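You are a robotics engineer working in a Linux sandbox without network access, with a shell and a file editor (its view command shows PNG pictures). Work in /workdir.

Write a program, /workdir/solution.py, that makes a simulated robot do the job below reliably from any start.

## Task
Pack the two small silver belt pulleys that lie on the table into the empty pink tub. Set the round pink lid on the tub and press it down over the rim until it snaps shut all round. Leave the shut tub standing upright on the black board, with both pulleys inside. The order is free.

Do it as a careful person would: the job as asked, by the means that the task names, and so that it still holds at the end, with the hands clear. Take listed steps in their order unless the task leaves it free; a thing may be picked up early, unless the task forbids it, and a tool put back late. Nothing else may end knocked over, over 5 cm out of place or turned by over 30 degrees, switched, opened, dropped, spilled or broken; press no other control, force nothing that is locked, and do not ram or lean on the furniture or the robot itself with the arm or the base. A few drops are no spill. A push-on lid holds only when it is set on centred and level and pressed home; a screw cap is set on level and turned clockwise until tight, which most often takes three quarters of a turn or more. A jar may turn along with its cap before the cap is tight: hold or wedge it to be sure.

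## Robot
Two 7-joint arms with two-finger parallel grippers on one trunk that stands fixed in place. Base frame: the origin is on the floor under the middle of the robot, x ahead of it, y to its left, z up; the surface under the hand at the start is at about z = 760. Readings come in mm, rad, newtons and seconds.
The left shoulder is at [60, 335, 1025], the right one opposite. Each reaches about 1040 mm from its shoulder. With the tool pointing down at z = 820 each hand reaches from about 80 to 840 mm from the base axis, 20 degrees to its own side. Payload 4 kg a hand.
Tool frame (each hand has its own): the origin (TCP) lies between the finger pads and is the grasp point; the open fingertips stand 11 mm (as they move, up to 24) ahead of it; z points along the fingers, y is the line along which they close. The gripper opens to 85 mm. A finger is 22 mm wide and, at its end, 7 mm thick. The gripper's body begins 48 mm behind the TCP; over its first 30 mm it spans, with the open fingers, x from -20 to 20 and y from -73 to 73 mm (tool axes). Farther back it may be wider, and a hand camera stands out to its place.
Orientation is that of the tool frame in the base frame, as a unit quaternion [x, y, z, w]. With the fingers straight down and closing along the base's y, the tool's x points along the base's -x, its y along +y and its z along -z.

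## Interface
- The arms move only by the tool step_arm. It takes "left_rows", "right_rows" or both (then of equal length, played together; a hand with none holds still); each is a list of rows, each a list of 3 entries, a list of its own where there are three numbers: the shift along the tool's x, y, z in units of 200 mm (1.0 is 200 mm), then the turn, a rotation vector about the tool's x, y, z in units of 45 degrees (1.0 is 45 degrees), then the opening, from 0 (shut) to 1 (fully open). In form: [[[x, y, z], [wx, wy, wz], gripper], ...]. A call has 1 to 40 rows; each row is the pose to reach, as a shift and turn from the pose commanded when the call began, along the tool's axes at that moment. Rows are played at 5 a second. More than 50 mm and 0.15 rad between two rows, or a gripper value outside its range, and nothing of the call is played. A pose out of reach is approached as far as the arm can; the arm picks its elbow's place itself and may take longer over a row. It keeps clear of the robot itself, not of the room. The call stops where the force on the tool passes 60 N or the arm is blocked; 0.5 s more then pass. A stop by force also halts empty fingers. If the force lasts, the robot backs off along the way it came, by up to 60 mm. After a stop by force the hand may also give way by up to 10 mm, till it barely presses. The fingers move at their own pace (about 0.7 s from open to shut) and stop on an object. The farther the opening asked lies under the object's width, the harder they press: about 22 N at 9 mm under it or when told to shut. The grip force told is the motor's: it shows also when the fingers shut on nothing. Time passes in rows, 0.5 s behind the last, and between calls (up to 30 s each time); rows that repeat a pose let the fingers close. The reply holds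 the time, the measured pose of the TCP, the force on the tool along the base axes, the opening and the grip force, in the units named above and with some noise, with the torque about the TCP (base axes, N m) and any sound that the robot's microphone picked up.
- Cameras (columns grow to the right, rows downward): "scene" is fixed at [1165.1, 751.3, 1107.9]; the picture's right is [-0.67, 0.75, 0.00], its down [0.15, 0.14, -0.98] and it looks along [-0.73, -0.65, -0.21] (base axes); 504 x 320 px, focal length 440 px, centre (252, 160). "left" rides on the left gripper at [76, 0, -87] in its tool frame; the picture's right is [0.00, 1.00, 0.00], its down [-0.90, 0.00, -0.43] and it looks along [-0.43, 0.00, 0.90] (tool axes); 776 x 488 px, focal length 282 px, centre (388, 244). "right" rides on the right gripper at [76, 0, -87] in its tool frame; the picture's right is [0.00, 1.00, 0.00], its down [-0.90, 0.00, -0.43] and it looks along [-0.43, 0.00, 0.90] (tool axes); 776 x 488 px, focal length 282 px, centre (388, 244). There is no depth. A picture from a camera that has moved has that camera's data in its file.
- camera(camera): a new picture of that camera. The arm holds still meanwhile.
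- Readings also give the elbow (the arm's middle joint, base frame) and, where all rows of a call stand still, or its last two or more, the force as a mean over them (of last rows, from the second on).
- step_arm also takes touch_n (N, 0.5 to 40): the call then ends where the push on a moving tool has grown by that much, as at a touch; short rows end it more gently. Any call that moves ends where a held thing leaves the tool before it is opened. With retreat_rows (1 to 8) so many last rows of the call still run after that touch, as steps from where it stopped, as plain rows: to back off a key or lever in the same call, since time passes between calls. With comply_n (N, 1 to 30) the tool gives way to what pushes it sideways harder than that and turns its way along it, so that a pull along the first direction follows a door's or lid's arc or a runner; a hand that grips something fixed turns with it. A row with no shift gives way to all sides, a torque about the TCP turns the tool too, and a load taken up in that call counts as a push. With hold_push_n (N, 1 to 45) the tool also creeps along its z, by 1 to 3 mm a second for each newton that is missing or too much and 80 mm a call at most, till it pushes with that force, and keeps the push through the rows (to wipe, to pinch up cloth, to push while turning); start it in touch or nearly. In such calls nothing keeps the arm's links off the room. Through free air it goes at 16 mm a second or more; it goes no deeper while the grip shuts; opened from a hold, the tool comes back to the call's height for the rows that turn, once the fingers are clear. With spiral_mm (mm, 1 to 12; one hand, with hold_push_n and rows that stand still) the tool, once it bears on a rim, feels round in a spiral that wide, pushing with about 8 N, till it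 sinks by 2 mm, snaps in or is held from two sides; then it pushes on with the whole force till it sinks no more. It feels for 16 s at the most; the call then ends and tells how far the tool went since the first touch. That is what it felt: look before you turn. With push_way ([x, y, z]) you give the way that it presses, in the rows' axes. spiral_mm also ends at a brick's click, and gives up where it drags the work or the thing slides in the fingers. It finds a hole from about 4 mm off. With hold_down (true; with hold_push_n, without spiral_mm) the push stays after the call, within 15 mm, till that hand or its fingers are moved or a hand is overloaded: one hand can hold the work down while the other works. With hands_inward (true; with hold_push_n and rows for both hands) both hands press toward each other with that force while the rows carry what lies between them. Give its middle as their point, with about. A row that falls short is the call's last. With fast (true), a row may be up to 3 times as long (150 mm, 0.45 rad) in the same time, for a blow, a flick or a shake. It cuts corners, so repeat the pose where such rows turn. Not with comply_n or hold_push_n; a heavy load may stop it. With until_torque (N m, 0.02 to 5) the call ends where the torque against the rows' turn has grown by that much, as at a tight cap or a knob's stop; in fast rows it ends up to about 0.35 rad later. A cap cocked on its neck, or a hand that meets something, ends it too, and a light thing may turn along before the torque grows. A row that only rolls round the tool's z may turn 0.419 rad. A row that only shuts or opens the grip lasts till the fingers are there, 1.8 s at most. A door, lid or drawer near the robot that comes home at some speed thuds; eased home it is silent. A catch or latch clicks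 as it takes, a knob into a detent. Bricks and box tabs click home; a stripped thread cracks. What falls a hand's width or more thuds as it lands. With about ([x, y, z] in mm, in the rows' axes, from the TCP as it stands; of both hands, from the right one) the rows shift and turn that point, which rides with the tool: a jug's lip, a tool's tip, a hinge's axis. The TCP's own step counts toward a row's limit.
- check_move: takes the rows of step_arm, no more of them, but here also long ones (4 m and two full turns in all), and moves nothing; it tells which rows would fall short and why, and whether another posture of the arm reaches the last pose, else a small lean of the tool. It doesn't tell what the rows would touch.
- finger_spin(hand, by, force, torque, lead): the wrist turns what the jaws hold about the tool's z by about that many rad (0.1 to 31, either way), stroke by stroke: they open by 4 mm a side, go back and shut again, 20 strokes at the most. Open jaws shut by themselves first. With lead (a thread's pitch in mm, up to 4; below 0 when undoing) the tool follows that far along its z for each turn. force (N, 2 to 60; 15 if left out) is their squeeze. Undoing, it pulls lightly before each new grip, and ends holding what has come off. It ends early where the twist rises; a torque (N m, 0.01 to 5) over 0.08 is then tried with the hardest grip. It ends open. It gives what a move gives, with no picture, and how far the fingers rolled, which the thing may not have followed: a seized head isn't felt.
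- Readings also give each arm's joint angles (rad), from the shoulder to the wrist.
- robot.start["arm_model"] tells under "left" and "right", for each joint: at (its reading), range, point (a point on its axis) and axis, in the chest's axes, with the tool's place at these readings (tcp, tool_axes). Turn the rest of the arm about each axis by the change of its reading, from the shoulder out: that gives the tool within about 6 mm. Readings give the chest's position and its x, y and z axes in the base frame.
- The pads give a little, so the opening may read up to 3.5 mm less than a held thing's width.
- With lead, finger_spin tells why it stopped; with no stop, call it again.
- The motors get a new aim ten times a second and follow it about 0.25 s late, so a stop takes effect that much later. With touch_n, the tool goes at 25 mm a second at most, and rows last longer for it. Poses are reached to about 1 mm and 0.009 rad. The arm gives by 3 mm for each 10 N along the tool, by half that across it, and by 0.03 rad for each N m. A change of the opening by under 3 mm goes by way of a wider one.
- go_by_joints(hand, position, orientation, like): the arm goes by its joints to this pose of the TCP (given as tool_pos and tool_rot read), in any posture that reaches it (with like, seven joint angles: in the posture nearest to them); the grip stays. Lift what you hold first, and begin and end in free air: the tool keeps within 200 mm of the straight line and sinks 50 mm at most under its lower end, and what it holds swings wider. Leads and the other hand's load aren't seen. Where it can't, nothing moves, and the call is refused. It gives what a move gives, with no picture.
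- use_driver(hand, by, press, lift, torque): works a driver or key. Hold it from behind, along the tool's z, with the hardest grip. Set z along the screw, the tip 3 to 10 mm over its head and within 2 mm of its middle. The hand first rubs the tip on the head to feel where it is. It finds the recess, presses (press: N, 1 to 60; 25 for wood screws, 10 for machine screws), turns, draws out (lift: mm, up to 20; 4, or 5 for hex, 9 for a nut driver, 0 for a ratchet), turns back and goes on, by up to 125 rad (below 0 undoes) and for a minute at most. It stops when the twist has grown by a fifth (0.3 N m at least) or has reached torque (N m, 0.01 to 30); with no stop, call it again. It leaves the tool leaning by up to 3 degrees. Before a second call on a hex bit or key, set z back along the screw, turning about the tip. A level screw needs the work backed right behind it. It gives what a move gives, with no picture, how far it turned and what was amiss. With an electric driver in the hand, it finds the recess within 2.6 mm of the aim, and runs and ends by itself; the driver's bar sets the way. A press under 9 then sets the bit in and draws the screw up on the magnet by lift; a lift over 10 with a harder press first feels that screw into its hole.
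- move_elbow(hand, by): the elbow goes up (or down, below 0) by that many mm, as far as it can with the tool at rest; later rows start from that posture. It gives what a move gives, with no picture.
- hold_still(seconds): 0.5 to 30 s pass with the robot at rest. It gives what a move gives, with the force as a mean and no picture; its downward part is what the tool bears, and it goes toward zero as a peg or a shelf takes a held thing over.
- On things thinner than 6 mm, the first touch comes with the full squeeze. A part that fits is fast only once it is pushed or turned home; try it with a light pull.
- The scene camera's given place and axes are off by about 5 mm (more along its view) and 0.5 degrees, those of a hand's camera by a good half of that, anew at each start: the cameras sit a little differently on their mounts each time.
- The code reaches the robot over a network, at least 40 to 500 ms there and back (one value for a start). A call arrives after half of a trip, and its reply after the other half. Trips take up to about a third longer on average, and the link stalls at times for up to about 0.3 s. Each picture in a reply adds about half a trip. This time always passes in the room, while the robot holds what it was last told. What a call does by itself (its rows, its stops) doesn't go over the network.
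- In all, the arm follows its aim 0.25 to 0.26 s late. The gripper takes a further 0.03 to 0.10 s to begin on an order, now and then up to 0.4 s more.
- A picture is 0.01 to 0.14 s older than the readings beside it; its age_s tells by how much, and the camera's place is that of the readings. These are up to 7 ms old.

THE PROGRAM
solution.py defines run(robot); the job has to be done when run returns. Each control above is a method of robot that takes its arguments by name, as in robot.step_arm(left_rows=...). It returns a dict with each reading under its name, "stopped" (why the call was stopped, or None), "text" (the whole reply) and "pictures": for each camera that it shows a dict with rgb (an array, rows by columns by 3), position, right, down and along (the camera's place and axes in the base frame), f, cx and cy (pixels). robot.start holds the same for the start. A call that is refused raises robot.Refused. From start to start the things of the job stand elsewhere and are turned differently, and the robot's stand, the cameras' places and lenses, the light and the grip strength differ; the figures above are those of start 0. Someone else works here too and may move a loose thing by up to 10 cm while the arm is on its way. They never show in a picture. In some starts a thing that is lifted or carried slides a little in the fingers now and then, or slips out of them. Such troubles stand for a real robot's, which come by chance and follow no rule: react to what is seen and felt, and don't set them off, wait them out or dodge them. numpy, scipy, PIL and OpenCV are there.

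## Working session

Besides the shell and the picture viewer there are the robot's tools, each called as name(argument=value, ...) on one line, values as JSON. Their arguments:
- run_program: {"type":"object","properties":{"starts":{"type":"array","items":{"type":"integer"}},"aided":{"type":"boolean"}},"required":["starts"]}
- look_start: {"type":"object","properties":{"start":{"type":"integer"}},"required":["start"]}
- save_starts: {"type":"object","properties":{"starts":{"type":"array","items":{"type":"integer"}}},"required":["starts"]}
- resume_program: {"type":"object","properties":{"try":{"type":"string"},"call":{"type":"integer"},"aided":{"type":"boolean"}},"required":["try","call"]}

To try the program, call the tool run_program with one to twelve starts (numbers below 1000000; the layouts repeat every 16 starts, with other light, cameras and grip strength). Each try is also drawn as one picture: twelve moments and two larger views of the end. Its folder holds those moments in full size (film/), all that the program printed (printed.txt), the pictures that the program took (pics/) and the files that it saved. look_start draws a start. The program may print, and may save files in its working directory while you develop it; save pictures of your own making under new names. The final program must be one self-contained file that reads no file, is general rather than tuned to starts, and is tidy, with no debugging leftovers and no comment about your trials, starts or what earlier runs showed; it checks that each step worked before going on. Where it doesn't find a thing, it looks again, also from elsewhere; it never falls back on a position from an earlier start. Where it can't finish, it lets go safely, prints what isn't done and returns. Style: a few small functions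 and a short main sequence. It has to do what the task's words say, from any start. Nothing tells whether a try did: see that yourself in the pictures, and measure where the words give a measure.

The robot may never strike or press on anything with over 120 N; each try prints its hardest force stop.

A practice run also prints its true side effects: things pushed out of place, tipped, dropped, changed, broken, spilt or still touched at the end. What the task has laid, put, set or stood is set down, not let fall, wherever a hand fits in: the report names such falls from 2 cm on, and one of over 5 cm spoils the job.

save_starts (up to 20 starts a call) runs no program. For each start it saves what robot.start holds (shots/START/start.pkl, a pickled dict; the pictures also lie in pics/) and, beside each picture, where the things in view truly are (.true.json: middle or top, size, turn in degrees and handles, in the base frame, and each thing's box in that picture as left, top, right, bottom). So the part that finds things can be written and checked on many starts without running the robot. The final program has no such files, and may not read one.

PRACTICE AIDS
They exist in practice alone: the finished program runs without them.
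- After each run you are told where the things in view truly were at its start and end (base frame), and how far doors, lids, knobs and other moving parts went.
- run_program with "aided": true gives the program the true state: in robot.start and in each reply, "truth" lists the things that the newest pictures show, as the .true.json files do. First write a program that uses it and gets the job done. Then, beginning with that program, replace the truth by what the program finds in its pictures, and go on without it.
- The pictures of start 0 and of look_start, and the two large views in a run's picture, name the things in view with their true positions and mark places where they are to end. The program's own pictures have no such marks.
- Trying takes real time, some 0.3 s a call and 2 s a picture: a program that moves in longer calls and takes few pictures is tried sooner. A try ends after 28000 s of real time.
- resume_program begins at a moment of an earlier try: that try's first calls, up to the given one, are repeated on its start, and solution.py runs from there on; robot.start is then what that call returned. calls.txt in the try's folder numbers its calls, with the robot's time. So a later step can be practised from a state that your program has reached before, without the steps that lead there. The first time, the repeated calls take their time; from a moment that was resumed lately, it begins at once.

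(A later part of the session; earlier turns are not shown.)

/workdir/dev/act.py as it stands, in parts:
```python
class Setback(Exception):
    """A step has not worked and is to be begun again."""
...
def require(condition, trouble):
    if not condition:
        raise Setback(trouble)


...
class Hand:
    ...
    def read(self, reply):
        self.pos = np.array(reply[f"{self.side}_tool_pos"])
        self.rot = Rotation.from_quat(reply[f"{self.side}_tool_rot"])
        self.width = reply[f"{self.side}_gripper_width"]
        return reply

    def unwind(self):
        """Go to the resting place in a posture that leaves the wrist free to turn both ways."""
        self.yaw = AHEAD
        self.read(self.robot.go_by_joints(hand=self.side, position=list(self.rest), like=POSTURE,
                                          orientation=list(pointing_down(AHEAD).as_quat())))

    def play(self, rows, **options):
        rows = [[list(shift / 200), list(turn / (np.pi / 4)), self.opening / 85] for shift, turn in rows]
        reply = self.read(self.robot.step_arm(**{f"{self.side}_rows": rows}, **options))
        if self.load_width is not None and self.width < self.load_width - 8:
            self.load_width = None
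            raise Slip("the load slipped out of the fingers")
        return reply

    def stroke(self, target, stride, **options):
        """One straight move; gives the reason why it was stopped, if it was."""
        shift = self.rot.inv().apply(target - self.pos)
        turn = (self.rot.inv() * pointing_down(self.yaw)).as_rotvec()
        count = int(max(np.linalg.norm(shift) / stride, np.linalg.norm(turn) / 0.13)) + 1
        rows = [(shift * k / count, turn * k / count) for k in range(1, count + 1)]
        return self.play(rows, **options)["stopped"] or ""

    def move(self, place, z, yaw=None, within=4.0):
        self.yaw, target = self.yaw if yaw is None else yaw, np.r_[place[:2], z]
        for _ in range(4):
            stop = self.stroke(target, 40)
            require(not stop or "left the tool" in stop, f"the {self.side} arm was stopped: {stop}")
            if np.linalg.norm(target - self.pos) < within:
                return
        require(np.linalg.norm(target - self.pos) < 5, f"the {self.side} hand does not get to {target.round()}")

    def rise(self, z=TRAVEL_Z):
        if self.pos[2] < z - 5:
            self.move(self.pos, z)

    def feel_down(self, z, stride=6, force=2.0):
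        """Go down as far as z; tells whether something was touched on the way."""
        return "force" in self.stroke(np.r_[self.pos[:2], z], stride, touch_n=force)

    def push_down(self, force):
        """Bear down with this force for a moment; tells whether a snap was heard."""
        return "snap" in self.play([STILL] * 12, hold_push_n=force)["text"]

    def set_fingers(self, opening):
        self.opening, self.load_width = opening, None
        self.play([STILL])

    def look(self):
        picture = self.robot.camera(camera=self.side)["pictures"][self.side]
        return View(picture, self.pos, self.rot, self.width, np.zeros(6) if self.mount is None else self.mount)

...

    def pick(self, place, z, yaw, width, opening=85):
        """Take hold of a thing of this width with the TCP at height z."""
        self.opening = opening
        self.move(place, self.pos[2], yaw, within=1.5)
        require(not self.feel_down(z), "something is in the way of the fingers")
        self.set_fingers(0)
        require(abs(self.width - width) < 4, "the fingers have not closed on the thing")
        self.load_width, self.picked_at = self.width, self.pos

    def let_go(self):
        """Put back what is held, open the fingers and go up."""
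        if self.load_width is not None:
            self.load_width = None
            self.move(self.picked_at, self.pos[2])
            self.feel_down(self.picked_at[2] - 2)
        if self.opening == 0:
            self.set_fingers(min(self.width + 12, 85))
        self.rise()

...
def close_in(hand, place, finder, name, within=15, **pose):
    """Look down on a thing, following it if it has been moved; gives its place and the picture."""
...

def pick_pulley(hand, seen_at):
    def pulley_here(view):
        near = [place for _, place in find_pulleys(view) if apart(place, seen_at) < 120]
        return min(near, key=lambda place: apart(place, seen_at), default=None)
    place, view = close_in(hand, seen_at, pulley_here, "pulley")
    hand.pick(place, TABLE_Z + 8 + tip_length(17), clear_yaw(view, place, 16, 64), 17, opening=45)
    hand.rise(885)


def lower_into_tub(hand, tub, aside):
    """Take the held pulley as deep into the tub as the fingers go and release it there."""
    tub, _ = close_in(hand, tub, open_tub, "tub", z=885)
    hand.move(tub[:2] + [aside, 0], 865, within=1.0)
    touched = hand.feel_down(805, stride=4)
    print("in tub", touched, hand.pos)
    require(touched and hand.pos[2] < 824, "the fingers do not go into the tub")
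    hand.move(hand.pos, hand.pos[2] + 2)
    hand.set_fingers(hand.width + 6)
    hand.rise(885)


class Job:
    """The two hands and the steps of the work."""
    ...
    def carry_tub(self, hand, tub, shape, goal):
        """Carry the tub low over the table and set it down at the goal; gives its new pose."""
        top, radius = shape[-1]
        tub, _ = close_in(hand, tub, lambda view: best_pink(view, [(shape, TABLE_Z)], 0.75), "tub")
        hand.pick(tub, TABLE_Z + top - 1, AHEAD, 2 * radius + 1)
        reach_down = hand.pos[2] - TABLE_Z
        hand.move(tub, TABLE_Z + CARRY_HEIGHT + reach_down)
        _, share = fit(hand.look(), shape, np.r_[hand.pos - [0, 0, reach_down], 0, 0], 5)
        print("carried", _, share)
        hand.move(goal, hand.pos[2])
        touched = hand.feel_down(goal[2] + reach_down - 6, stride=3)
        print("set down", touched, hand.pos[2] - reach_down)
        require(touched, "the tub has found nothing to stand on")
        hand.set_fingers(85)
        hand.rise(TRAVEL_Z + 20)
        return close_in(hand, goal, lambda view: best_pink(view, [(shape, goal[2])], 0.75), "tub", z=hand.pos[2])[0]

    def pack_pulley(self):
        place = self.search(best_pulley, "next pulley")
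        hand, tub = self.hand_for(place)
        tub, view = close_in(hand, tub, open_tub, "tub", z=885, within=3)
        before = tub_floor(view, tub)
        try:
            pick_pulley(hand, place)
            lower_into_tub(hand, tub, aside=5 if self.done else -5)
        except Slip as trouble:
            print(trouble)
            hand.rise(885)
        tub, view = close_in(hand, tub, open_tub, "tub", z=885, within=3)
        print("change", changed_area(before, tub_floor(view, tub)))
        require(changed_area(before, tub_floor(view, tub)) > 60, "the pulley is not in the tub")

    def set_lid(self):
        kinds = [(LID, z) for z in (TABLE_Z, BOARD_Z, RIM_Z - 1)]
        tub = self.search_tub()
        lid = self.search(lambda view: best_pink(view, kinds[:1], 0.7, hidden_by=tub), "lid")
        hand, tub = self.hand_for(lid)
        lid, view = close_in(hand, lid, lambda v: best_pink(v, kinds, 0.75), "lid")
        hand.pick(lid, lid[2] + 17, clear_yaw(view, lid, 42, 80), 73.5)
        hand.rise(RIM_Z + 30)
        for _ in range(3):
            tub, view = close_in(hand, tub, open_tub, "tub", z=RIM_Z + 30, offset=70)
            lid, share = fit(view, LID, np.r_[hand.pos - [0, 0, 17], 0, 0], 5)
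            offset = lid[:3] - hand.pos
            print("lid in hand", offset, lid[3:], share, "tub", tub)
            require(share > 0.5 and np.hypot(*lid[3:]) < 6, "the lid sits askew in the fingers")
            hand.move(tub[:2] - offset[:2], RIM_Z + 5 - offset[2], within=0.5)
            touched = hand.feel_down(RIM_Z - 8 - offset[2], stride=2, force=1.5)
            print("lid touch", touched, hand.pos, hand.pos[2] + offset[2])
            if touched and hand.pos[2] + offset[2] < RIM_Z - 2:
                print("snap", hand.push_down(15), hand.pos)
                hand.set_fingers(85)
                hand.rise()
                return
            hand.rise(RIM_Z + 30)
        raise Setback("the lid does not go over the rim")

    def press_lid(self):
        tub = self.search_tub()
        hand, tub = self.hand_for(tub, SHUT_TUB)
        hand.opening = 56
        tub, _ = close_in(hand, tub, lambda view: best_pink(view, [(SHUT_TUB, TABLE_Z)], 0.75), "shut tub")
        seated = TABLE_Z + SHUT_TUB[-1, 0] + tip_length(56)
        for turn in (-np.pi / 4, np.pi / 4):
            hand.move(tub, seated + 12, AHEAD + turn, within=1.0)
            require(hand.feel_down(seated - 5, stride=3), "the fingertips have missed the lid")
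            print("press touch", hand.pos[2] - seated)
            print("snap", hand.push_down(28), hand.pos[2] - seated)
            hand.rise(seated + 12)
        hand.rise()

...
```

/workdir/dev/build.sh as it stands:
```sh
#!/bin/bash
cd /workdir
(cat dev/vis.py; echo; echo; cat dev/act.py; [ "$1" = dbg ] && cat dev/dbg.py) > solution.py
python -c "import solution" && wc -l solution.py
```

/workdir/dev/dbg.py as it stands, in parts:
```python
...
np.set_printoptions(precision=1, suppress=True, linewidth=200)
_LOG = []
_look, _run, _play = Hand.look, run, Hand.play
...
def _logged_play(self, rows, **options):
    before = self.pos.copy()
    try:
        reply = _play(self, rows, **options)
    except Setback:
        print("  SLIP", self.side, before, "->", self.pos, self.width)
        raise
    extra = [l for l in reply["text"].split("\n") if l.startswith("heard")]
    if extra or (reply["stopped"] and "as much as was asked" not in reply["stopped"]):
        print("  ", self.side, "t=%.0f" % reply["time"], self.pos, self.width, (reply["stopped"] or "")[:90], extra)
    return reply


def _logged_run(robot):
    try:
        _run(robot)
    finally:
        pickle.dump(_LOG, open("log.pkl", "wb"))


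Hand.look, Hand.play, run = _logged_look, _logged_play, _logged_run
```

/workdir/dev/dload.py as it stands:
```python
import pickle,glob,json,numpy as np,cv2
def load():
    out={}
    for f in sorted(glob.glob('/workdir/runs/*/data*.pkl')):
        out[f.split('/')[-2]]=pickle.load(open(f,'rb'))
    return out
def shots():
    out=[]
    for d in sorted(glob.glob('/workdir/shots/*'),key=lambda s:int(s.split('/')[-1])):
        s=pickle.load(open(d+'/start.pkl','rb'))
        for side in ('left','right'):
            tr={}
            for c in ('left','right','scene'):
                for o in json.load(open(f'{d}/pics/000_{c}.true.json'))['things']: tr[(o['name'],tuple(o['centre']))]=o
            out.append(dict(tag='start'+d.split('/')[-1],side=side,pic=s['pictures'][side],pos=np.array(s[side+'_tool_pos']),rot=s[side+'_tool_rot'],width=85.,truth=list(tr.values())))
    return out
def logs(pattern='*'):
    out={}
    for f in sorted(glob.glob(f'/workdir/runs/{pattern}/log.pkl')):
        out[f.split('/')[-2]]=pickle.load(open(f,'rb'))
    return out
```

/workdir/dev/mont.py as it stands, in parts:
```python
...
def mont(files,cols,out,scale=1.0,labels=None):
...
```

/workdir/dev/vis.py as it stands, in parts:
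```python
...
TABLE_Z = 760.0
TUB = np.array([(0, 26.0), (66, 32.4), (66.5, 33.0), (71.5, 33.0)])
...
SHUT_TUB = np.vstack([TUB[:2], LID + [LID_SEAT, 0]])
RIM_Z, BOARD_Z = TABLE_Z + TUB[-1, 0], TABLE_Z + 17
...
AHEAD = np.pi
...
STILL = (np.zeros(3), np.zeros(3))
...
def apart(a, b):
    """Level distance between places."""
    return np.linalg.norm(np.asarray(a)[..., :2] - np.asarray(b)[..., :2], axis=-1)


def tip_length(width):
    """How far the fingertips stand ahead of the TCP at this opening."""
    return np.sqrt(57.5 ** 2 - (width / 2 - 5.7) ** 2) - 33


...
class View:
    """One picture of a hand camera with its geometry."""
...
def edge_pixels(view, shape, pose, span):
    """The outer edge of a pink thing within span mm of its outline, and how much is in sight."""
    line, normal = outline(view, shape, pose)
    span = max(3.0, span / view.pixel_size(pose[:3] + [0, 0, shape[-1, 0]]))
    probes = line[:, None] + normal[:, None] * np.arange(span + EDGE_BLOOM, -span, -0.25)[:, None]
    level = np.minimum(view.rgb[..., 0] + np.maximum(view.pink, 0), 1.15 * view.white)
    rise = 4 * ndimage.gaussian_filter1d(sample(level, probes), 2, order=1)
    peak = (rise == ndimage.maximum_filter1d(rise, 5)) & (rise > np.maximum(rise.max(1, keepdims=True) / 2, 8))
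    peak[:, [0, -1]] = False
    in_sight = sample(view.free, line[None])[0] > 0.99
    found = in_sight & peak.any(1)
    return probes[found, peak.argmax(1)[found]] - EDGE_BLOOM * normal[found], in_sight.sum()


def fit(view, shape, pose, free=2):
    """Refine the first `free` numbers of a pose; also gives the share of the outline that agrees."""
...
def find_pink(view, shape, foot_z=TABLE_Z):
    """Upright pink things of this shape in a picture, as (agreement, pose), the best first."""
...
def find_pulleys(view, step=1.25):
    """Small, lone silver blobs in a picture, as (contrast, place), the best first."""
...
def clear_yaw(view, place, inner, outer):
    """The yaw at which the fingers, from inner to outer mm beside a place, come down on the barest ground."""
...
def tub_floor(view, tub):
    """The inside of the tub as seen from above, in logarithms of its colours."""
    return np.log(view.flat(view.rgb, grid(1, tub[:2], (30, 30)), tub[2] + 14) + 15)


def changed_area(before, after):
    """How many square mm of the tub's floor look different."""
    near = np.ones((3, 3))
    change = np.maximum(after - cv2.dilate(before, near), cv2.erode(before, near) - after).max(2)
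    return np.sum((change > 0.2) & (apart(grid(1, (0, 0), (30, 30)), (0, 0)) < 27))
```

run_program(starts=[5], aided=true)

```text
start 5: the program ran to its end; ended at 203 s after 139 calls; force stops 0; side effects: none; picture: runs/013_start5/film.png
truly, at the start (base frame, mm): belt pulley middle [410.0, 244.0, 768.0], turned -27.0 degrees; pink tub middle [486.0, -103.0, 796.0], turned -3.0 degrees; belt pulley middle [332.0, 196.0, 768.0], turned -91.0 degrees; black board middle [660.0, 217.0, 768.0], turned 9.0 degrees; pink tub lid middle [430.0, -190.0, 765.0], turned -90.0 degrees; eraser middle [600.0, -220.0, 766.0], turned -110.0 degrees; yellow sticky flag middle [661.0, 181.0, 779.0], turned -81.0 degrees; yellow sticky flag middle [655.0, 115.0, 777.0], turned -174.0 degrees
truly, at the end (base frame, mm): belt pulley middle [410.0, 244.0, 768.0], turned -27.0 degrees; pink tub middle [486.0, -103.0, 796.0], turned -3.0 degrees; belt pulley middle [332.0, 196.0, 768.0], turned -91.0 degrees; black board middle [660.0, 217.0, 768.0], turned 9.0 degrees; pink tub lid middle [430.0, -190.0, 765.0], turned -90.0 degrees; eraser middle [600.0, -220.0, 766.0], turned -110.0 degrees; yellow sticky flag middle [674.0, -18.0, 760.0], turned 138.0 degrees; small screwdriver middle [713.0, -94.0, 767.0], turned -53.0 degrees; yellow sticky flag middle [655.0, 115.0, 777.0], turned -174.0 degrees; sticky note pad middle [760.0, -139.0, 769.0], turned -70.0 degrees; marker pen middle [610.0, -350.0, 769.0], turned -78.0 degrees; yellow sticky flag middle [661.0, 181.0, 779.0], turned -81.0 degrees; aa battery middle [800.0, -349.0, 767.0], turned 0.0 degrees
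{} 1 rms [0.5 0.6 0.7] x [-0.3 -0.6  1.1  0.  -0.2  0.2 -0.1 -0.6]
{} 2 rms [0.5 0.9 0.4] x [ 0.4 -0.6  0.3  0.2 -0.7  0.4 -0.5  0.4]
{} 3 rms [0.7 0.2 0.4] x [ 0.2  0.2 -0.6 -0.1  1.1 -0.2 -0.8  1.3]
{} 5 rms [0.7 0.7 0.6] x [-0.8  0.2 -0.5  1.  -0.6 -0.7 -0.4  0.7]
{} 8 rms [0.9 0.7 0.6] x [-0.1 -0.7  0.8 -1.  -0.2  1.2 -1.6  0.9]
{} 13 rms [0.8 1.  0.9] x [ 1.2 -0.2 -0.6 -1.1  0.   0.4  1.2 -0.1]
{} 25 rms [0.9 1.  1.3] x [-0.2  0.3 -0.9 -0.5 -0.8  0.7  1.  -1.7]
{'touch_n': 1.5} 1 rms [0.6 0.6 0.3] x [ 0.7 -0.3  0.5  0.2  0.9 -0.1 -0.2 -0.9]
{'touch_n': 1.5} 2 rms [0.7 0.8 0.5] x [ 1.1 -0.2  0.4 -0.3 -1.2  1.   0.   0.4]
{'touch_n': 1.5} 3 rms [0.5 0.9 0.7] x [-0.5  1.   0.3 -0.5 -0.1 -0.1 -0.6  0.4]
{'touch_n': 1.5} 5 rms [0.5 0.9 0.8] x [-0.9  0.7  0.1  0.7 -0.5 -0.2 -0.1  0.5]
{'touch_n': 1.5} 8 rms [0.5 0.6 0.8] x [ 0.6 -0.3 -0.7  0.1  0.1  0.8 -0.3  0. ]
{'touch_n': 1.5} 13 rms [1.  0.5 0.9] x [-1.3  1.7 -1.4 -0.1 -0.2  0.1  1.1 -0.8]
{'touch_n': 1.5} 25 rms [0.4 0.7 0.6] x [ 0.7 -0.1 -0.6  0.2  0.6  0.  -0.4  0.3]
[ 0.3 -0.4  0.4] [-0.3  0.4 -0.7] [-0.4  0.4 -0.8] [ 0.1 -0.7  0.3] [-0.3  0.5  0.4]
[ 0.  -2.3 -0.8] [-0.2  0.7 -0.2] [-0.2  0.8 -0.2] [1.2 0.2 1.1] [ 0.3  0.1 -0.4]
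[-2.9  0.1  0.2] [ 0.   1.2 -1. ] [ 0.6 -0.7 -0.1] [ 0.8 -0.5  0. ] [1.  0.2 0. ]
[-1.9 -1.3 -1. ] [ 0.2 -0.3  0.4] [0.7 1.1 0.1] [-0.2  0.9  0.2] [-0.1  0.   0.5]
[ 0.2  1.1 -1.7] [0.4 0.2 0.9] [ 0.5  0.4 -0.3] [-0.3 -1.1 -0.2] [-0.4 -0.4  0.9]
```

```bash
cd /workdir; cat > dev/e7.py <<'EOF'


np.set_printoptions(precision=1, suppress=True, linewidth=250)
def run(robot):
    job = Job(robot)
    h = job.hands["right"]
    h.unwind()
    for n, f in ((1, 1), (2, 2), (3, 4)):
        out = []
        for k in range(5):
            h.move([480, -100], 1000)
            p = h.pos
            h.play([STILL] * n, hold_push_n=f)
            q = h.pos
            h.play([STILL] * n, hold_push_n=f)
            out += [q - p, h.pos - q, "|"]
        print(n, f, *out)
    h.move([480, -100], 1000)
    ps = []
    for k in range(12):
        h.play([(np.array([0, 0, 3.0 * (-1) ** k]), np.zeros(3))])
        ps.append(h.pos)
    print(np.array(ps).T - np.array(ps).mean(0)[:, None])
    ps = []
    for k in range(12):
        h.play([(np.array([0.25 * (-1) ** k, 0, 0]), np.zeros(3))])
        ps.append(h.pos)
    print(np.array(ps).T - np.array(ps).mean(0)[:, None])
EOF
cat dev/vis.py dev/act.py dev/e7.py > solution.py
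```

```text
(no output)
```

run_program(starts=[5], aided=true)

```text
start 5: the program ran to its end; ended at 93 s after 71 calls; force stops 0; side effects: none; picture: runs/014_start5/film.png
truly, at the start (base frame, mm): belt pulley middle [410.0, 244.0, 768.0], turned -27.0 degrees; pink tub middle [486.0, -103.0, 796.0], turned -3.0 degrees; belt pulley middle [332.0, 196.0, 768.0], turned -91.0 degrees; black board middle [660.0, 217.0, 768.0], turned 9.0 degrees; pink tub lid middle [430.0, -190.0, 765.0], turned -90.0 degrees; eraser middle [600.0, -220.0, 766.0], turned -110.0 degrees; yellow sticky flag middle [661.0, 181.0, 779.0], turned -81.0 degrees; yellow sticky flag middle [655.0, 115.0, 777.0], turned -174.0 degrees
truly, at the end (base frame, mm): belt pulley middle [410.0, 244.0, 768.0], turned -27.0 degrees; pink tub middle [486.0, -103.0, 796.0], turned -3.0 degrees; belt pulley middle [332.0, 196.0, 768.0], turned -91.0 degrees; black board middle [660.0, 217.0, 768.0], turned 9.0 degrees; pink tub lid middle [430.0, -190.0, 765.0], turned -90.0 degrees; eraser middle [600.0, -220.0, 766.0], turned -110.0 degrees; yellow sticky flag middle [674.0, -18.0, 760.0], turned 138.0 degrees; small screwdriver middle [713.0, -94.0, 767.0], turned -53.0 degrees; yellow sticky flag middle [655.0, 115.0, 777.0], turned -174.0 degrees; sticky note pad middle [760.0, -139.0, 769.0], turned -70.0 degrees; marker pen middle [610.0, -350.0, 769.0], turned -78.0 degrees; yellow sticky flag middle [661.0, 181.0, 779.0], turned -81.0 degrees
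1 1 [0.  0.1 0.1] [ 0.2 -0.1 -1. ] | [ 0.2 -0.1 -1.2] [0.  0.  0.1] | [0.  0.2 0.3] [-0.2  0.1 -0.9] | [-0.1  0.  -0.9] [0.  0.1 0. ] | [ 0.2 -0.1 -1. ] [0. 0. 0.] |
2 2 [ 0.5  0.  -1.5] [-0.1  0.1 -2.1] | [ 0.1  0.4 -1.8] [ 0.  0. -1.] | [ 0.2  0.  -1.1] [-0.1  0.  -2. ] | [-0.1 -0.1 -1.2] [ 0.2  0.2 -2.3] | [ 0.4  0.3 -1.7] [ 0.   0.  -1.7] |
3 4 [ 0.8  0.1 -4.9] [-0.2 -0.1 -5.6] | [ 0.1  0.1 -4.9] [ 0.  -0.2 -5.3] | [-0.3 -0.2 -4.8] [-0.2 -1.  -5.5] | [ 0.7  0.3 -4.9] [-0.3  0.1 -5.9] | [ 0.2  0.  -5.2] [-0.5 -0.2 -5.6] |
[[ 0.1  0.4  0.6 -0.8 -0.9 -0.2 -0.2 -0.1  0.9 -0.8  0.4  0.2]
 [ 0.4 -0.6 -0.5 -1.2  0.1  0.4  0.3  0.2  0.7 -0.   0.4  0.3]
 [-0.7  1.9 -2.   0.7 -2.7  0.8 -1.3  2.  -0.8  1.8 -1.7  2.2]]
[[ 1.2  0.2  0.2 -0.3  1.1 -0.4 -0.4 -0.4 -0.4 -0.4 -0.4 -0.4]
 [-0.4 -0.5 -0.5  0.4 -0.4  0.3  0.2  0.1  0.2  0.1  0.2  0.2]
 [-0.1  0.   0.   0.2  0.1 -0.1 -0.1 -0.1 -0.1 -0.1 -0.1 -0.1]]
```

```bash
cd /workdir; python - <<'EOF'
s=open('dev/vis.py').read()
s=s.replace("level = np.minimum(view.rgb[..., 0] + np.maximum(view.pink, 0), 1.15 * view.white)","level = np.clip(view.rgb[..., 0] + np.minimum(view.pink, 4 * view.pink), 0, 1.15 * view.white)")
open('dev/vis.py','w').write(s)
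s=open('dev/act.py').read()
a=s.index('    def move(self, place'); b=s.index('    def rise(')
s=s[:a]+'''    def move(self, place, z, yaw=None):
        self.yaw, target = self.yaw if yaw is None else yaw, np.r_[place[:2], z]
        for _ in range(3):
            stop = self.stroke(target, 40)
            require(not stop or "left the tool" in stop, f"the {self.side} arm was stopped: {stop}")
            if np.linalg.norm(target - self.pos) < 5:
                return
        raise Setback(f"the {self.side} hand does not get to {target.round()}")

    def line_up(self, place, z, yaw=None, within=1.5):
        """Move, and correct the move until the TCP is this close to the vertical through the place."""
        for _ in range(12):
            self.move(place, z, yaw)
            if apart(self.pos, place) < within:
                return

'''+s[b:]
s=s.replace('''    def push_down(self, force):
        """Bear down with this force for a moment; tells whether a snap was heard."""
        return "snap" in self.play([STILL] * 12, hold_push_n=force)["text"]''','''    def push_down(self, force):
        """Creep down until the tool bears with this force; tells whether a snap was heard."""
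        return "snap" in self.play([STILL] * 14, hold_push_n=force)["text"]''')
a=s.index('    def pick(self'); b=s.index('    def let_go(')
s=s[:a]+'''    def straddle(self, place, z, yaw, opening=85):
        """Come down with the open fingers on both sides of a thing."""
        self.opening = opening
        self.line_up(place, self.pos[2], yaw)
        require(not self.feel_down(z), "something is in the way of the fingers")

    def grip(self, width):
        self.set_fingers(0)
        require(abs(self.width - width) < 4, "the fingers have not closed on the thing")
        self.load_width, self.picked_at = self.width, self.pos

'''+s[b:]
s=s.replace('''    hand.pick(place, TABLE_Z + 8 + tip_length(17), clear_yaw(view, place, 16, 64), 17, opening=45)
''','''    hand.straddle(place, TABLE_Z + 8 + tip_length(17), clear_yaw(view, place, 16, 64), opening=45)
    hand.grip(17)
''')
s=s.replace('''    hand.move(tub[:2] + [aside, 0], 865, within=1.0)
''','''    hand.line_up(tub[:2] + [aside, 0], 868)
''')
s=s.replace('''    hand.move(hand.pos, hand.pos[2] + 2)
    hand.set_fingers(hand.width + 6)
    hand.rise(885)
''','''    hand.move(hand.pos, hand.pos[2] + 2.5)
    hand.set_fingers(max(hand.width + 3.5, 21.5))
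    hand.move(hand.pos, hand.pos[2] + 5)
    hand.set_fingers(12)
    hand.rise(885)
''')
s=s.replace("aside=5 if self.done else -5","aside=4 if self.done else -4")
s=s.replace('''        tub, view = close_in(hand, tub, open_tub, "tub", z=885, within=3)
        before = tub_floor(view, tub)
''','''        tub, before = look_into_tub(hand, tub)
''')
s=s.replace('''        tub, view = close_in(hand, tub, open_tub, "tub", z=885, within=3)
        print("change", changed_area(before, tub_floor(view, tub)))
        require(changed_area(before, tub_floor(view, tub)) > 60, "the pulley is not in the tub")
''','''        tub, after = look_into_tub(hand, tub)
        log("change", changed_area(before, after))
        require(changed_area(before, after) > 60, "the pulley is not in the tub")
''')
s=s.replace('''def pick_pulley(''','''def look_into_tub(hand, tub):
    hand.opening = 45
    tub, view = close_in(hand, tub, open_tub, "tub", z=885, within=4)
    return tub, tub_floor(view, tub)


def pick_pulley(''')
s=s.replace('''        hand.pick(tub, TABLE_Z + top - 1, AHEAD, 2 * radius + 1)
''','''        hand.straddle(tub, TABLE_Z + top - 5, AHEAD)
        found, share = fit(hand.look(), shape, tub)
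        log("between fingers", found - tub, share)
        require(share > 0.6 and apart(found, tub) < 5, "the tub is not between the fingers")
        hand.grip(2 * radius + 1)
''')
s=s.replace('''        hand.pick(lid, lid[2] + 17, clear_yaw(view, lid, 42, 80), 73.5)
''','''        hand.straddle(lid, lid[2] + 17, clear_yaw(view, lid, 42, 80))
        hand.grip(73.5)
''')
a=s.index('            hand.move(tub[:2] - offset[:2]'); b=s.index('                hand.set_fingers(85)\n                hand.rise()')
s=s[:a]+'''            hand.line_up(tub[:2] - offset[:2], RIM_Z + 2.5 - offset[2], within=0.5)
            log("lined up", hand.pos + offset - tub)
            hand.push_down(2)
            log("lid touch", hand.pos + offset - tub)
            if RIM_Z - 7 < hand.pos[2] + offset[2] < RIM_Z - 2.5:
                log("snap", hand.push_down(15), hand.pos + offset - tub, fit(hand.look(), SHUT_TUB, tub))
'''+s[b:]
s=s.replace("hand.move(tub, seated + 12, AHEAD + turn, within=1.0)","hand.line_up(tub, seated + 12, AHEAD + turn)")
s=s.replace("z=RIM_Z + 30, offset=70","z=RIM_Z + 32, offset=68").replace("hand.rise(RIM_Z + 30)","hand.rise(RIM_Z + 32)")
for w in ('carried','set down','in tub','lid in hand','press touch','snap','done:'):
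    s=s.replace('print("%s"'%w,'log("%s"'%w)
open('dev/act.py','w').write(s)
s=open('dev/dbg.py').read()
s=s.replace('_LOG = []','''_LOG, _TEXT = [], []


def log(*words):
    _TEXT.append(f"[{len(_LOG)}] " + " ".join("%.2f" % w if isinstance(w, float) else str(w) for w in words))


_print = print


def print(*words):
    _print(*words)
    log(*words)

''')
s=s.replace('''        print("  ", self.side, "t=''','''        log("  ", self.side, "t=''')
s=s.replace('''        pickle.dump(_LOG, open("log.pkl", "wb"))''','''        pickle.dump(_LOG, open("log.pkl", "wb"))
        open("dbg.txt", "w").write("\\n".join(_TEXT) + "\\n")''')
open('dev/dbg.py','w').write(s)
EOF
dev/build.sh dbg; python dev/t8.py '01[01]*' | cut -c1-14,50-
```

```text
690 solution.py
010_start0 22 [-0.6 -0.1  0.4] tilt [0. 0.] 0 a1.00
010_start0 23 [0.3 0.2 1.2] tilt [ 0.2 -2.9] 0 a1.00 tub err [-0.2  0. ] z759.9
011_start5 22 d err [-0.1 -0.2  1. ] tilt [0. 0.] 0 a1.00
011_start5 23 d err [-0.8 -0.3  0.2] tilt [-0.9 -0.6] 0 a0.97 tub err [-0.6 -0. ] z760.1
011_start5 24 d err [-0.6 -0.3  0.6] tilt [-0.7 -0.3] 1 a0.98 tub err [-0.4 -0.2] z760.2
011_start5 25 d err [-0.5  0.1  0.4] tilt [-0.5  0.2] 1 a0.95 tub err [-0.3 -0.6] z760.0
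011_start5 27 d err [-0.5 -0.1  0.7] tilt [0. 0.] 0 a1.00
011_start5 28 d err [-0.9 -0.1 -0.2] tilt [-0.2 -0.7] 0 a0.88 tub err [-0.2 -0.3] z759.7
011_start5 30 d err [0.  0.2 0.9] tilt [0. 0.] 0 a1.00
011_start5 31 d err [-0.7  0.6 -0.5] tilt [-1.2 -0.8] 0 a0.92 tub err [-0.2 -0.4] z759.9
011_start5 32 d err [-0.8 -0.2  1.2] tilt [-1.2  2.2] 1 a0.89 tub err [-0.6 -0.2] z760.1
011_start8 25 d err [0.3 0.2 0.5] tilt [0. 0.] 0 a1.00
011_start8 26 d err [ 1.2 -0.   2.6] tilt [ 0.3 -5.2] 0 a1.00 tub err [0.  0.3] z760.3
011_start8 27 d err [1.3 0.3 2. ] tilt [ 0.3 -5.4] 1 a0.99 tub err [0.6 0.3] z760.4
```

run_program(starts=[1,2,3,4,6,7,11,12], aided=true)

```text
start 1: the program crashed; ended at 182 s after 89 calls; force stops 0; side effects: pink tub/cap is still touched; picture: runs/015_start1/film.png
truly, at the start (base frame, mm): belt pulley middle [513.0, 331.0, 768.0], turned 113.0 degrees; pink tub middle [562.0, 65.0, 796.0], turned -114.0 degrees; belt pulley middle [535.0, 221.0, 768.0], turned 17.0 degrees; black board middle [784.0, 173.0, 768.0], turned -92.0 degrees; pink tub lid middle [480.0, -240.0, 765.0], turned -90.0 degrees; eraser middle [650.0, -270.0, 766.0], turned -110.0 degrees; yellow sticky flag middle [724.0, -68.0, 760.0], turned 138.0 degrees; small screwdriver middle [763.0, -144.0, 767.0], turned -53.0 degrees
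truly, at the end (base frame, mm): belt pulley middle [563.0, 62.0, 788.0], turned 157.0 degrees; pink tub middle [563.0, 63.0, 796.0], turned -115.0 degrees; belt pulley middle [559.0, 63.0, 772.0], turned 16.0 degrees; black board middle [784.0, 173.0, 768.0], turned -92.0 degrees; pink tub lid middle [562.0, 62.0, 840.0], turned -90.0 degrees; yellow sticky flag middle [685.0, 198.0, 777.0], turned 85.0 degrees; yellow sticky flag middle [724.0, -68.0, 760.0], turned 138.0 degrees; yellow sticky flag middle [749.0, 181.0, 779.0], turned 178.0 degrees; small screwdriver middle [763.0, -144.0, 767.0], turned -53.0 degrees; driver bit middle [829.0, -149.0, 763.0], turned -88.0 degrees; eraser middle [650.0, -270.0, 766.0], turned -110.0 degrees; sticky note pad middle [810.0, -190.0, 769.0], turned -70.0 degrees; yellow pencil middle [863.0, -176.0, 764.0], turned -92.0 degrees; white block middle [785.0, 406.0, 883.0]; cardboard box lid middle [811.0, 404.0, 874.0], turned to -0.0 degrees (shut 0.0, open 150.0); cardboard box middle [807.0, 405.0, 816.0], turned -93.0 degrees
truly, parts that move: cardboard box lid turns from 0 (shut) to 150 (open) degrees: -0 at the start, -0 to -0 on the way, -0 at the end
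Traceback (most recent call last):
  File "solution.py", line 684, in _logged_run
    _run(robot)
    ~~~~^^^^^^^
  File "solution.py", line 625, in run
    step()
    ~~~~^^
  File "solution.py", line 582, in set_lid
    log("lined up", hand.pos + offset - tub)
                    ~~~~~~~~~~~~~~~~~~^~~~~
ValueError: operands could not be broadcast together with shapes (3,) (5,)

start 2: the program crashed; ended at 184 s after 83 calls; force stops 0; side effects: pink tub/cap is still touched; picture: runs/015_start2/film.png
truly, at the start (base frame, mm): belt pulley middle [420.0, 357.0, 768.0], turned 93.0 degrees; pink tub middle [465.0, 23.0, 796.0], turned 75.0 degrees; belt pulley middle [547.0, -86.0, 768.0], turned 99.0 degrees; black board middle [734.0, 223.0, 768.0], turned -92.0 degrees; pink tub lid middle [430.0, -190.0, 765.0], turned -90.0 degrees; yellow sticky flag middle [635.0, 248.0, 777.0], turned 85.0 degrees; eraser middle [600.0, -220.0, 766.0], turned -110.0 degrees; yellow sticky flag middle [699.0, 231.0, 779.0], turned 178.0 degrees; white block middle [735.0, 456.0, 883.0]; yellow sticky flag middle [674.0, -18.0, 760.0], turned 138.0 degrees; cardboard box lid middle [761.0, 454.0, 874.0], turned to -0.0 degrees (shut 0.0, open 150.0); small screwdriver middle [713.0, -94.0, 767.0], turned -53.0 degrees; marker pen middle [610.0, -350.0, 769.0], turned -78.0 degrees; sticky note pad middle [760.0, -139.0, 769.0], turned -70.0 degrees; cardboard box middle [757.0, 455.0, 816.0], turned -93.0 degrees; driver bit middle [779.0, -99.0, 763.0], turned -88.0 degrees
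truly, at the end (base frame, mm): belt pulley middle [465.0, 22.0, 788.0], turned 95.0 degrees; pink tub middle [464.0, 22.0, 796.0], turned 75.0 degrees; belt pulley middle [460.0, 22.0, 772.0], turned 109.0 degrees; black board middle [734.0, 223.0, 768.0], turned -92.0 degrees; pink tub lid middle [463.0, 20.0, 838.0], turned -91.0 degrees; yellow sticky flag middle [674.0, -18.0, 760.0], turned 138.0 degrees; eraser middle [600.0, -220.0, 766.0], turned -110.0 degrees; small screwdriver middle [713.0, -94.0, 767.0], turned -53.0 degrees; driver bit middle [779.0, -99.0, 763.0], turned -88.0 degrees; sticky note pad middle [760.0, -139.0, 769.0], turned -70.0 degrees; white block middle [735.0, 456.0, 883.0]; yellow pencil middle [813.0, -126.0, 764.0], turned -92.0 degrees; cardboard box lid middle [761.0, 454.0, 874.0], turned to -0.0 degrees (shut 0.0, open 150.0); marker pen middle [610.0, -350.0, 769.0], turned -78.0 degrees; cardboard box middle [757.0, 455.0, 816.0], turned -93.0 degrees
truly, parts that move: cardboard box lid turns from 0 (shut) to 150 (open) degrees: -0 at the start, -0 to -0 on the way, -0 at the end
Traceback (most recent call last):
  File "solution.py", line 684, in _logged_run
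    _run(robot)
    ~~~~^^^^^^^
  File "solution.py", line 625, in run
    step()
    ~~~~^^
  File "solution.py", line 582, in set_lid
    log("lined up", hand.pos + offset - tub)
                    ~~~~~~~~~~~~~~~~~~^~~~~
ValueError: operands could not be broadcast together with shapes (3,) (5,)

start 3: the program ran to its end; ended at 556 s after 279 calls; force stops 0; side effects: none; picture: runs/015_start3/film.png
truly, at the start (base frame, mm): belt pulley middle [344.0, 392.0, 768.0], turned 101.0 degrees; pink tub middle [580.0, -48.0, 796.0], turned -103.0 degrees; belt pulley middle [436.0, 309.0, 768.0], turned -22.0 degrees; black board middle [784.0, 223.0, 768.0], turned -92.0 degrees; pink tub lid middle [480.0, -190.0, 765.0], turned -90.0 degrees; eraser middle [650.0, -220.0, 766.0], turned -110.0 degrees; yellow sticky flag middle [685.0, 248.0, 777.0], turned 85.0 degrees; marker pen middle [660.0, -350.0, 769.0], turned -78.0 degrees; white block middle [785.0, 456.0, 883.0]; yellow sticky flag middle [724.0, -18.0, 760.0], turned 138.0 degrees; yellow sticky flag middle [749.0, 231.0, 779.0], turned 178.0 degrees; cardboard box lid middle [811.0, 454.0, 874.0], turned to -0.0 degrees (shut 0.0, open 150.0); small screwdriver middle [763.0, -94.0, 767.0], turned -53.0 degrees; sticky note pad middle [810.0, -140.0, 769.0], turned -70.0 degrees; driver bit middle [829.0, -99.0, 763.0], turned -88.0 degrees; cardboard box middle [807.0, 455.0, 816.0], turned -93.0 degrees
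truly, at the end (base frame, mm): belt pulley middle [344.0, 392.0, 768.0], turned 101.0 degrees; pink tub middle [579.0, -50.0, 796.0], turned -103.0 degrees; black board middle [784.0, 223.0, 768.0], turned -92.0 degrees; pink tub lid middle [480.0, -190.0, 765.0], turned -90.0 degrees; marker pen middle [660.0, -350.0, 769.0], turned -78.0 degrees; sponge middle [670.0, -520.0, 776.0]; white block middle [785.0, 456.0, 883.0]; flux remover bottle middle [680.0, -680.0, 872.0], turned 110.0 degrees; eraser middle [650.0, -220.0, 766.0], turned -110.0 degrees; cardboard box lid middle [811.0, 454.0, 874.0], turned to -0.0 degrees (shut 0.0, open 150.0); yellow sticky flag middle [685.0, 248.0, 777.0], turned 85.0 degrees
truly, parts that move: cardboard box lid turns from 0 (shut) to 150 (open) degrees: -0 at the start, -0 to -0 on the way, -0 at the end
setback (second pulley packed): the next pulley is nowhere to be seen
setback (second pulley packed): the next pulley is nowhere to be seen
setback (second pulley packed): the next pulley is nowhere to be seen
setback (second pulley packed): the next pulley is nowhere to be seen
setback (second pulley packed): the next pulley is nowhere to be seen
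setback (second pulley packed): the next pulley is nowhere to be seen
setback (second pulley packed): the next pulley is nowhere to be seen
setback (second pulley packed): the next pulley is nowhere to be seen
setback (second pulley packed): the next pulley is nowhere to be seen
setback (second pulley packed): the next pulley is nowhere to be seen
setback (second pulley packed): the next pulley is nowhere to be seen
setback (second pulley packed): the next pulley is nowhere to be seen
NOT done: second pulley packed
NOT done: lid set on
NOT done: lid pressed home
NOT done: tub stood on the board

start 4: the program crashed; ended at 171 s after 92 calls; force stops 0; side effects: pink tub/cap is still touched; picture: runs/015_start4/film.png
truly, at the start (base frame, mm): belt pulley middle [489.0, 76.0, 768.0], turned -46.0 degrees; pink tub middle [416.0, -25.0, 796.0], turned 104.0 degrees; belt pulley middle [534.0, 290.0, 768.0], turned 175.0 degrees; black board middle [785.0, 225.0, 768.0], turned 178.0 degrees; pink tub lid middle [530.0, -190.0, 765.0], turned -90.0 degrees; eraser middle [700.0, -220.0, 766.0], turned -110.0 degrees; marker pen middle [710.0, -350.0, 769.0], turned -78.0 degrees; yellow sticky flag middle [774.0, -18.0, 760.0], turned 138.0 degrees; small screwdriver middle [813.0, -94.0, 767.0], turned -53.0 degrees
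truly, at the end (base frame, mm): belt pulley middle [410.0, -25.0, 772.0], turned -46.0 degrees; pink tub middle [416.0, -26.0, 796.0], turned 104.0 degrees; belt pulley middle [429.0, -26.0, 772.0], turned 80.0 degrees; black board middle [785.0, 225.0, 768.0], turned 178.0 degrees; pink tub lid middle [416.0, -26.0, 839.0], turned -90.0 degrees; eraser middle [700.0, -220.0, 766.0], turned -110.0 degrees; yellow sticky flag middle [774.0, -18.0, 760.0], turned 138.0 degrees; small screwdriver middle [813.0, -94.0, 767.0], turned -53.0 degrees; marker pen middle [710.0, -350.0, 769.0], turned -78.0 degrees
truly, parts that move: cardboard box lid turns from 0 (shut) to 150 (open) degrees: -0 at the start, -0 to -0 on the way, -0 at the end
Traceback (most recent call last):
  File "solution.py", line 684, in _logged_run
    _run(robot)
    ~~~~^^^^^^^
  File "solution.py", line 625, in run
    step()
    ~~~~^^
  File "solution.py", line 582, in set_lid
    log("lined up", hand.pos + offset - tub)
                    ~~~~~~~~~~~~~~~~~~^~~~~
ValueError: operands could not be broadcast together with shapes (3,) (5,)

start 6: the program crashed; ended at 162 s after 78 calls; force stops 0; side effects: pink tub/cap is still touched; picture: runs/015_start6/film.png
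truly, at the start (base frame, mm): belt pulley middle [546.0, 117.0, 768.0], turned -112.0 degrees; pink tub middle [467.0, 55.0, 796.0], turned 101.0 degrees; belt pulley middle [379.0, -120.0, 768.0], turned 115.0 degrees; black board middle [784.0, 223.0, 768.0], turned -92.0 degrees; pink tub lid middle [480.0, -190.0, 765.0], turned -90.0 degrees; eraser middle [650.0, -220.0, 766.0], turned -110.0 degrees; yellow sticky flag middle [685.0, 248.0, 777.0], turned 85.0 degrees
truly, at the end (base frame, mm): belt pulley middle [460.0, 55.0, 772.0], turned -138.0 degrees; pink tub middle [467.0, 54.0, 796.0], turned 100.0 degrees; belt pulley middle [477.0, 56.0, 772.0], turned 90.0 degrees; black board middle [784.0, 223.0, 768.0], turned -92.0 degrees; pink tub lid middle [467.0, 54.0, 838.0], turned -90.0 degrees; yellow sticky flag middle [724.0, -18.0, 760.0], turned 138.0 degrees; yellow sticky flag middle [685.0, 248.0, 777.0], turned 85.0 degrees; yellow sticky flag middle [749.0, 231.0, 779.0], turned 178.0 degrees; small screwdriver middle [763.0, -94.0, 767.0], turned -53.0 degrees; driver bit middle [829.0, -99.0, 763.0], turned -88.0 degrees; sticky note pad middle [810.0, -140.0, 769.0], turned -70.0 degrees; white block middle [785.0, 456.0, 883.0]; cardboard box lid middle [811.0, 454.0, 874.0], turned to -0.0 degrees (shut 0.0, open 150.0)
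truly, parts that move: cardboard box lid turns from 0 (shut) to 150 (open) degrees: -0 at the start, -0 to -0 on the way, -0 at the end
Traceback (most recent call last):
  File "solution.py", line 684, in _logged_run
    _run(robot)
    ~~~~^^^^^^^
  File "solution.py", line 625, in run
    step()
    ~~~~^^
  File "solution.py", line 582, in set_lid
    log("lined up", hand.pos + offset - tub)
                    ~~~~~~~~~~~~~~~~~~^~~~~
ValueError: operands could not be broadcast together with shapes (3,) (5,)

start 7: the program crashed; ended at 194 s after 105 calls; force stops 0; side effects: pink tub/cap is still touched; picture: runs/015_start7/film.png
truly, at the start (base frame, mm): belt pulley middle [601.0, 36.0, 768.0], turned -129.0 degrees; pink tub middle [591.0, -31.0, 796.0], turned 75.0 degrees; belt pulley middle [447.0, 297.0, 768.0], turned -61.0 degrees; black board middle [834.0, 223.0, 768.0], turned -92.0 degrees; pink tub lid middle [530.0, -190.0, 765.0], turned -90.0 degrees; eraser middle [700.0, -220.0, 766.0], turned -110.0 degrees; marker pen middle [710.0, -350.0, 769.0], turned -78.0 degrees; yellow sticky flag middle [774.0, -18.0, 760.0], turned 138.0 degrees
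truly, at the end (base frame, mm): belt pulley middle [589.0, -32.0, 772.0], turned -116.0 degrees; pink tub middle [591.0, -32.0, 796.0], turned 75.0 degrees; belt pulley middle [594.0, -33.0, 788.0], turned -66.0 degrees; black board middle [834.0, 223.0, 768.0], turned -92.0 degrees; pink tub lid middle [591.0, -32.0, 839.0], turned -90.0 degrees; yellow sticky flag middle [774.0, -18.0, 760.0], turned 138.0 degrees; eraser middle [700.0, -220.0, 766.0], turned -110.0 degrees; small screwdriver middle [813.0, -94.0, 767.0], turned -53.0 degrees; sticky note pad middle [860.0, -140.0, 769.0], turned -70.0 degrees; yellow sticky flag middle [735.0, 248.0, 777.0], turned 85.0 degrees; yellow sticky flag middle [799.0, 231.0, 779.0], turned 178.0 degrees; marker pen middle [710.0, -350.0, 769.0], turned -78.0 degrees; yellow jar lid middle [961.0, -194.0, 844.0], turned -90.0 degrees
truly, parts that move: cardboard box lid turns from 0 (shut) to 150 (open) degrees: -0 at the start, -0 to -0 on the way, -0 at the end
setback (first pulley packed): the fingers have not closed on the thing
Traceback (most recent call last):
  File "solution.py", line 684, in _logged_run
    _run(robot)
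    ~~~~^^^^^^^
  File "solution.py", line 625, in run
    step()
    ~~~~^^
  File "solution.py", line 582, in set_lid
    log("lined up", hand.pos + offset - tub)
                    ~~~~~~~~~~~~~~~~~~^~~~~
ValueError: operands could not be broadcast together with shapes (3,) (5,)

start 11: the program crashed; ended at 225 s after 108 calls; force stops 0; side effects: pink tub/cap is still touched; picture: runs/015_start11/film.png
truly, at the start (base frame, mm): belt pulley middle [421.0, 167.0, 768.0], turned -39.0 degrees; pink tub middle [616.0, -319.0, 796.0], turned -179.0 degrees; belt pulley middle [463.0, 281.0, 768.0], turned 0.0 degrees; black board middle [776.0, 156.0, 768.0], turned -91.0 degrees; pink tub lid middle [530.0, -240.0, 765.0], turned -90.0 degrees; eraser middle [700.0, -270.0, 766.0], turned -110.0 degrees; marker pen middle [710.0, -400.0, 769.0], turned -78.0 degrees
truly, at the end (base frame, mm): belt pulley middle [474.0, -2.0, 788.0], turned -19.0 degrees; pink tub middle [471.0, -1.0, 796.0], turned -178.0 degrees; belt pulley middle [468.0, -2.0, 772.0], turned 46.0 degrees; black board middle [776.0, 156.0, 768.0], turned -91.0 degrees; pink tub lid middle [470.0, -2.0, 837.0], turned -90.0 degrees; yellow sticky flag middle [677.0, 178.0, 777.0], turned 86.0 degrees; yellow sticky flag middle [741.0, 163.0, 779.0], turned 179.0 degrees; yellow sticky flag middle [774.0, -68.0, 760.0], turned 138.0 degrees; eraser middle [700.0, -270.0, 766.0], turned -110.0 degrees; small screwdriver middle [813.0, -144.0, 767.0], turned -53.0 degrees; driver bit middle [879.0, -149.0, 763.0], turned -88.0 degrees; sticky note pad middle [860.0, -190.0, 769.0], turned -70.0 degrees
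truly, parts that move: cardboard box lid turns from 0 (shut) to 150 (open) degrees: -0 at the start, -0 to -0 on the way, -0 at the end
  SLIP left [463.7 280.2 885.4] -> [426.3  83.1 884.7] 0.0
the load slipped out of the fingers
setback (first pulley packed): the pulley is not in the tub
Traceback (most recent call last):
  File "solution.py", line 684, in _logged_run
    _run(robot)
    ~~~~^^^^^^^
  File "solution.py", line 625, in run
    step()
    ~~~~^^
  File "solution.py", line 582, in set_lid
    log("lined up", hand.pos + offset - tub)
                    ~~~~~~~~~~~~~~~~~~^~~~~
ValueError: operands could not be broadcast together with shapes (3,) (5,)

start 12: the program ran to its end; ended at 282 s after 123 calls; force stops 0; side effects: none; picture: runs/015_start12/film.png
truly, at the start (base frame, mm): belt pulley middle [494.0, 206.0, 768.0], turned -68.0 degrees; pink tub middle [618.0, -206.0, 796.0], turned -178.0 degrees; belt pulley middle [640.0, -84.0, 768.0], turned -136.0 degrees; black board middle [834.0, 223.0, 768.0], turned -92.0 degrees; pink tub lid middle [530.0, -190.0, 765.0], turned -90.0 degrees; yellow sticky flag middle [735.0, 248.0, 777.0], turned 85.0 degrees
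truly, at the end (base frame, mm): belt pulley middle [494.0, 206.0, 768.0], turned -68.0 degrees; pink tub middle [471.0, 3.0, 796.0], turned -172.0 degrees; belt pulley middle [468.0, 3.0, 772.0], turned -132.0 degrees; black board middle [834.0, 223.0, 768.0], turned -92.0 degrees; pink tub lid middle [530.0, -190.0, 765.0], turned -90.0 degrees; sponge middle [720.0, -520.0, 776.0]; marker pen middle [710.0, -350.0, 769.0], turned -78.0 degrees; flux remover bottle trigger middle [740.0, -709.0, 940.0], turned to -0.0 degrees (shut 0.0, open 20.0); flux remover bottle middle [730.0, -680.0, 872.0], turned 110.0 degrees
truly, parts that move: flux remover bottle trigger turns from 0 (shut) to 20 (open) degrees: -0 at the start, -0 to -0 on the way, -0 at the end
setback (second pulley packed): the tub is not where it was seen
setback (second pulley packed): the tub is not where it was seen
setback (second pulley packed): the tub is not where it was seen
setback (second pulley packed): the tub is not where it was seen
setback (second pulley packed): the tub is not where it was seen
setback (second pulley packed): the tub is not where it was seen
setback (second pulley packed): the tub is not where it was seen
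setback (second pulley packed): the tub is not where it was seen
setback (second pulley packed): the tub is not where it was seen
setback (second pulley packed): the tub is not where it was seen
setback (second pulley packed): the tub is not where it was seen
setback (second pulley packed): the tub is not where it was seen
NOT done: second pulley packed
NOT done: lid set on
NOT done: lid pressed home
NOT done: tub stood on the board
```

```bash
cd /workdir; sed -i 's/hand.pos + offset - tub)/hand.pos + offset - tub[:3])/; s/hand.pos + offset - tub, fit/hand.pos + offset - tub[:3], fit/' dev/act.py
grep -h change runs/015*/dbg.txt | awk '{printf "%s ",$3}'; echo; head -20 runs/015_start12/dbg.txt; python - <<'EOF'
import sys; sys.path.insert(0,'dev')
from dload import *; from mont import mont; from vis import *
np.set_printoptions(precision=1,suppress=True,linewidth=200)
def mk(x): return View(x['pic'],x['pos'],Rotation.from_quat(x['rot']),x['width'],np.zeros(6) if x.get('mount') is None else x['mount'])
D=logs('015*'); ims=[];lab=[]
L=D['015_start12']
for i in range(14,20):
    x=L[i]; print(i,x['tag'],x['side'],x['pos'],[(round(a,2),p) for s in (TUB,SHUT_TUB) for a,p in find_pink(mk(x),s)[:1]]); ims.append(x['pic']['rgb'][...,::-1].copy()); lab.append(f'{i} {x["tag"]}')
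L=D['015_start3']
for i in (11,14,15):
    x=L[i]; print(i,x['tag'],x['side'],x['pos'],find_pulleys(mk(x))); ims.append(x['pic']['rgb'][...,::-1].copy()); lab.append(f'{i} {x["tag"]}')
mont(ims,3,'dev/m1.png',0.6,lab)
EOF
```

```text
783 133 0 683 610 713 579 277 667 1007 433 788 491 856 161 
[8] in tub True [ 614.5 -206.9  815.7]
[9] change 713
[9] done: first pulley packed
[12] between fingers [-0.6  1.   0.   0.   0. ] 0.85
[13] carried [ 616.6 -208.1  783.5    1.7    0.5] 0.91
[13] set down True 760.20
[15] setback (second pulley packed): the tub is not where it was seen
[17] setback (second pulley packed): the tub is not where it was seen
[19] setback (second pulley packed): the tub is not where it was seen
[21] setback (second pulley packed): the tub is not where it was seen
[23] setback (second pulley packed): the tub is not where it was seen
[25] setback (second pulley packed): the tub is not where it was seen
[27] setback (second pulley packed): the tub is not where it was seen
[29] setback (second pulley packed): the tub is not where it was seen
[31] setback (second pulley packed): the tub is not where it was seen
[33] setback (second pulley packed): the tub is not where it was seen
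[35] setback (second pulley packed): the tub is not where it was seen
[37] setback (second pulley packed): the tub is not where it was seen
[37] NOT done: second pulley packed
[37] NOT done: lid set on
14 close_in/calibrated/hand_for/pack_pulley left [443.    2.1 960.7] [(np.float64(0.46), array([475.4,   1.9, 760. ,   0. ,   0. ])), (np.float64(0.54), array([472.1,   2.2, 760. ,   0. ,   0. ]))]
15 search/pack_pulley right [ 492.1 -149.7 1101.1] [(np.float64(1.0), array([472.7,   2.8, 760. ,   0. ,   0. ])), (np.float64(0.38), array([473. ,  -1.9, 760. ,   0. ,   0. ]))]
16 close_in/calibrated/hand_for/pack_pulley left [445.1   2.8 960.8] [(np.float64(0.48), array([475.2,   2.3, 760. ,   0. ,   0. ])), (np.float64(0.52), array([471.9,   2.3, 760. ,   0. ,   0. ]))]
17 search/pack_pulley right [ 489.6 -148.8 1100. ] [(np.float64(1.0), array([472.5,   3. , 760. ,   0. ,   0. ])), (np.float64(0.38), array([472.3,  -1.7, 760. ,   0. ,   0. ]))]
18 close_in/calibrated/hand_for/pack_pulley left [442.1   1.4 958.9] [(np.float64(0.48), array([475.1,   1.8, 760. ,   0. ,   0. ])), (np.float64(0.55), array([471.9,   2.3, 760. ,   0. ,   0. ]))]
19 search/pack_pulley right [ 489.1 -154.  1100.7] [(np.float64(1.0), array([473.2,   2.8, 760. ,   0. ,   0. ])), (np.float64(0.38), array([473.5,  -1.9, 760. ,   0. ,   0. ]))]
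11 search/pack_pulley left [ 627.1   82.8 1002.6] []
14 search/pack_pulley left [519.5 450.8 999. ] []
15 search/pack_pulley right [ 420.9 -399.6  999.1] []
```

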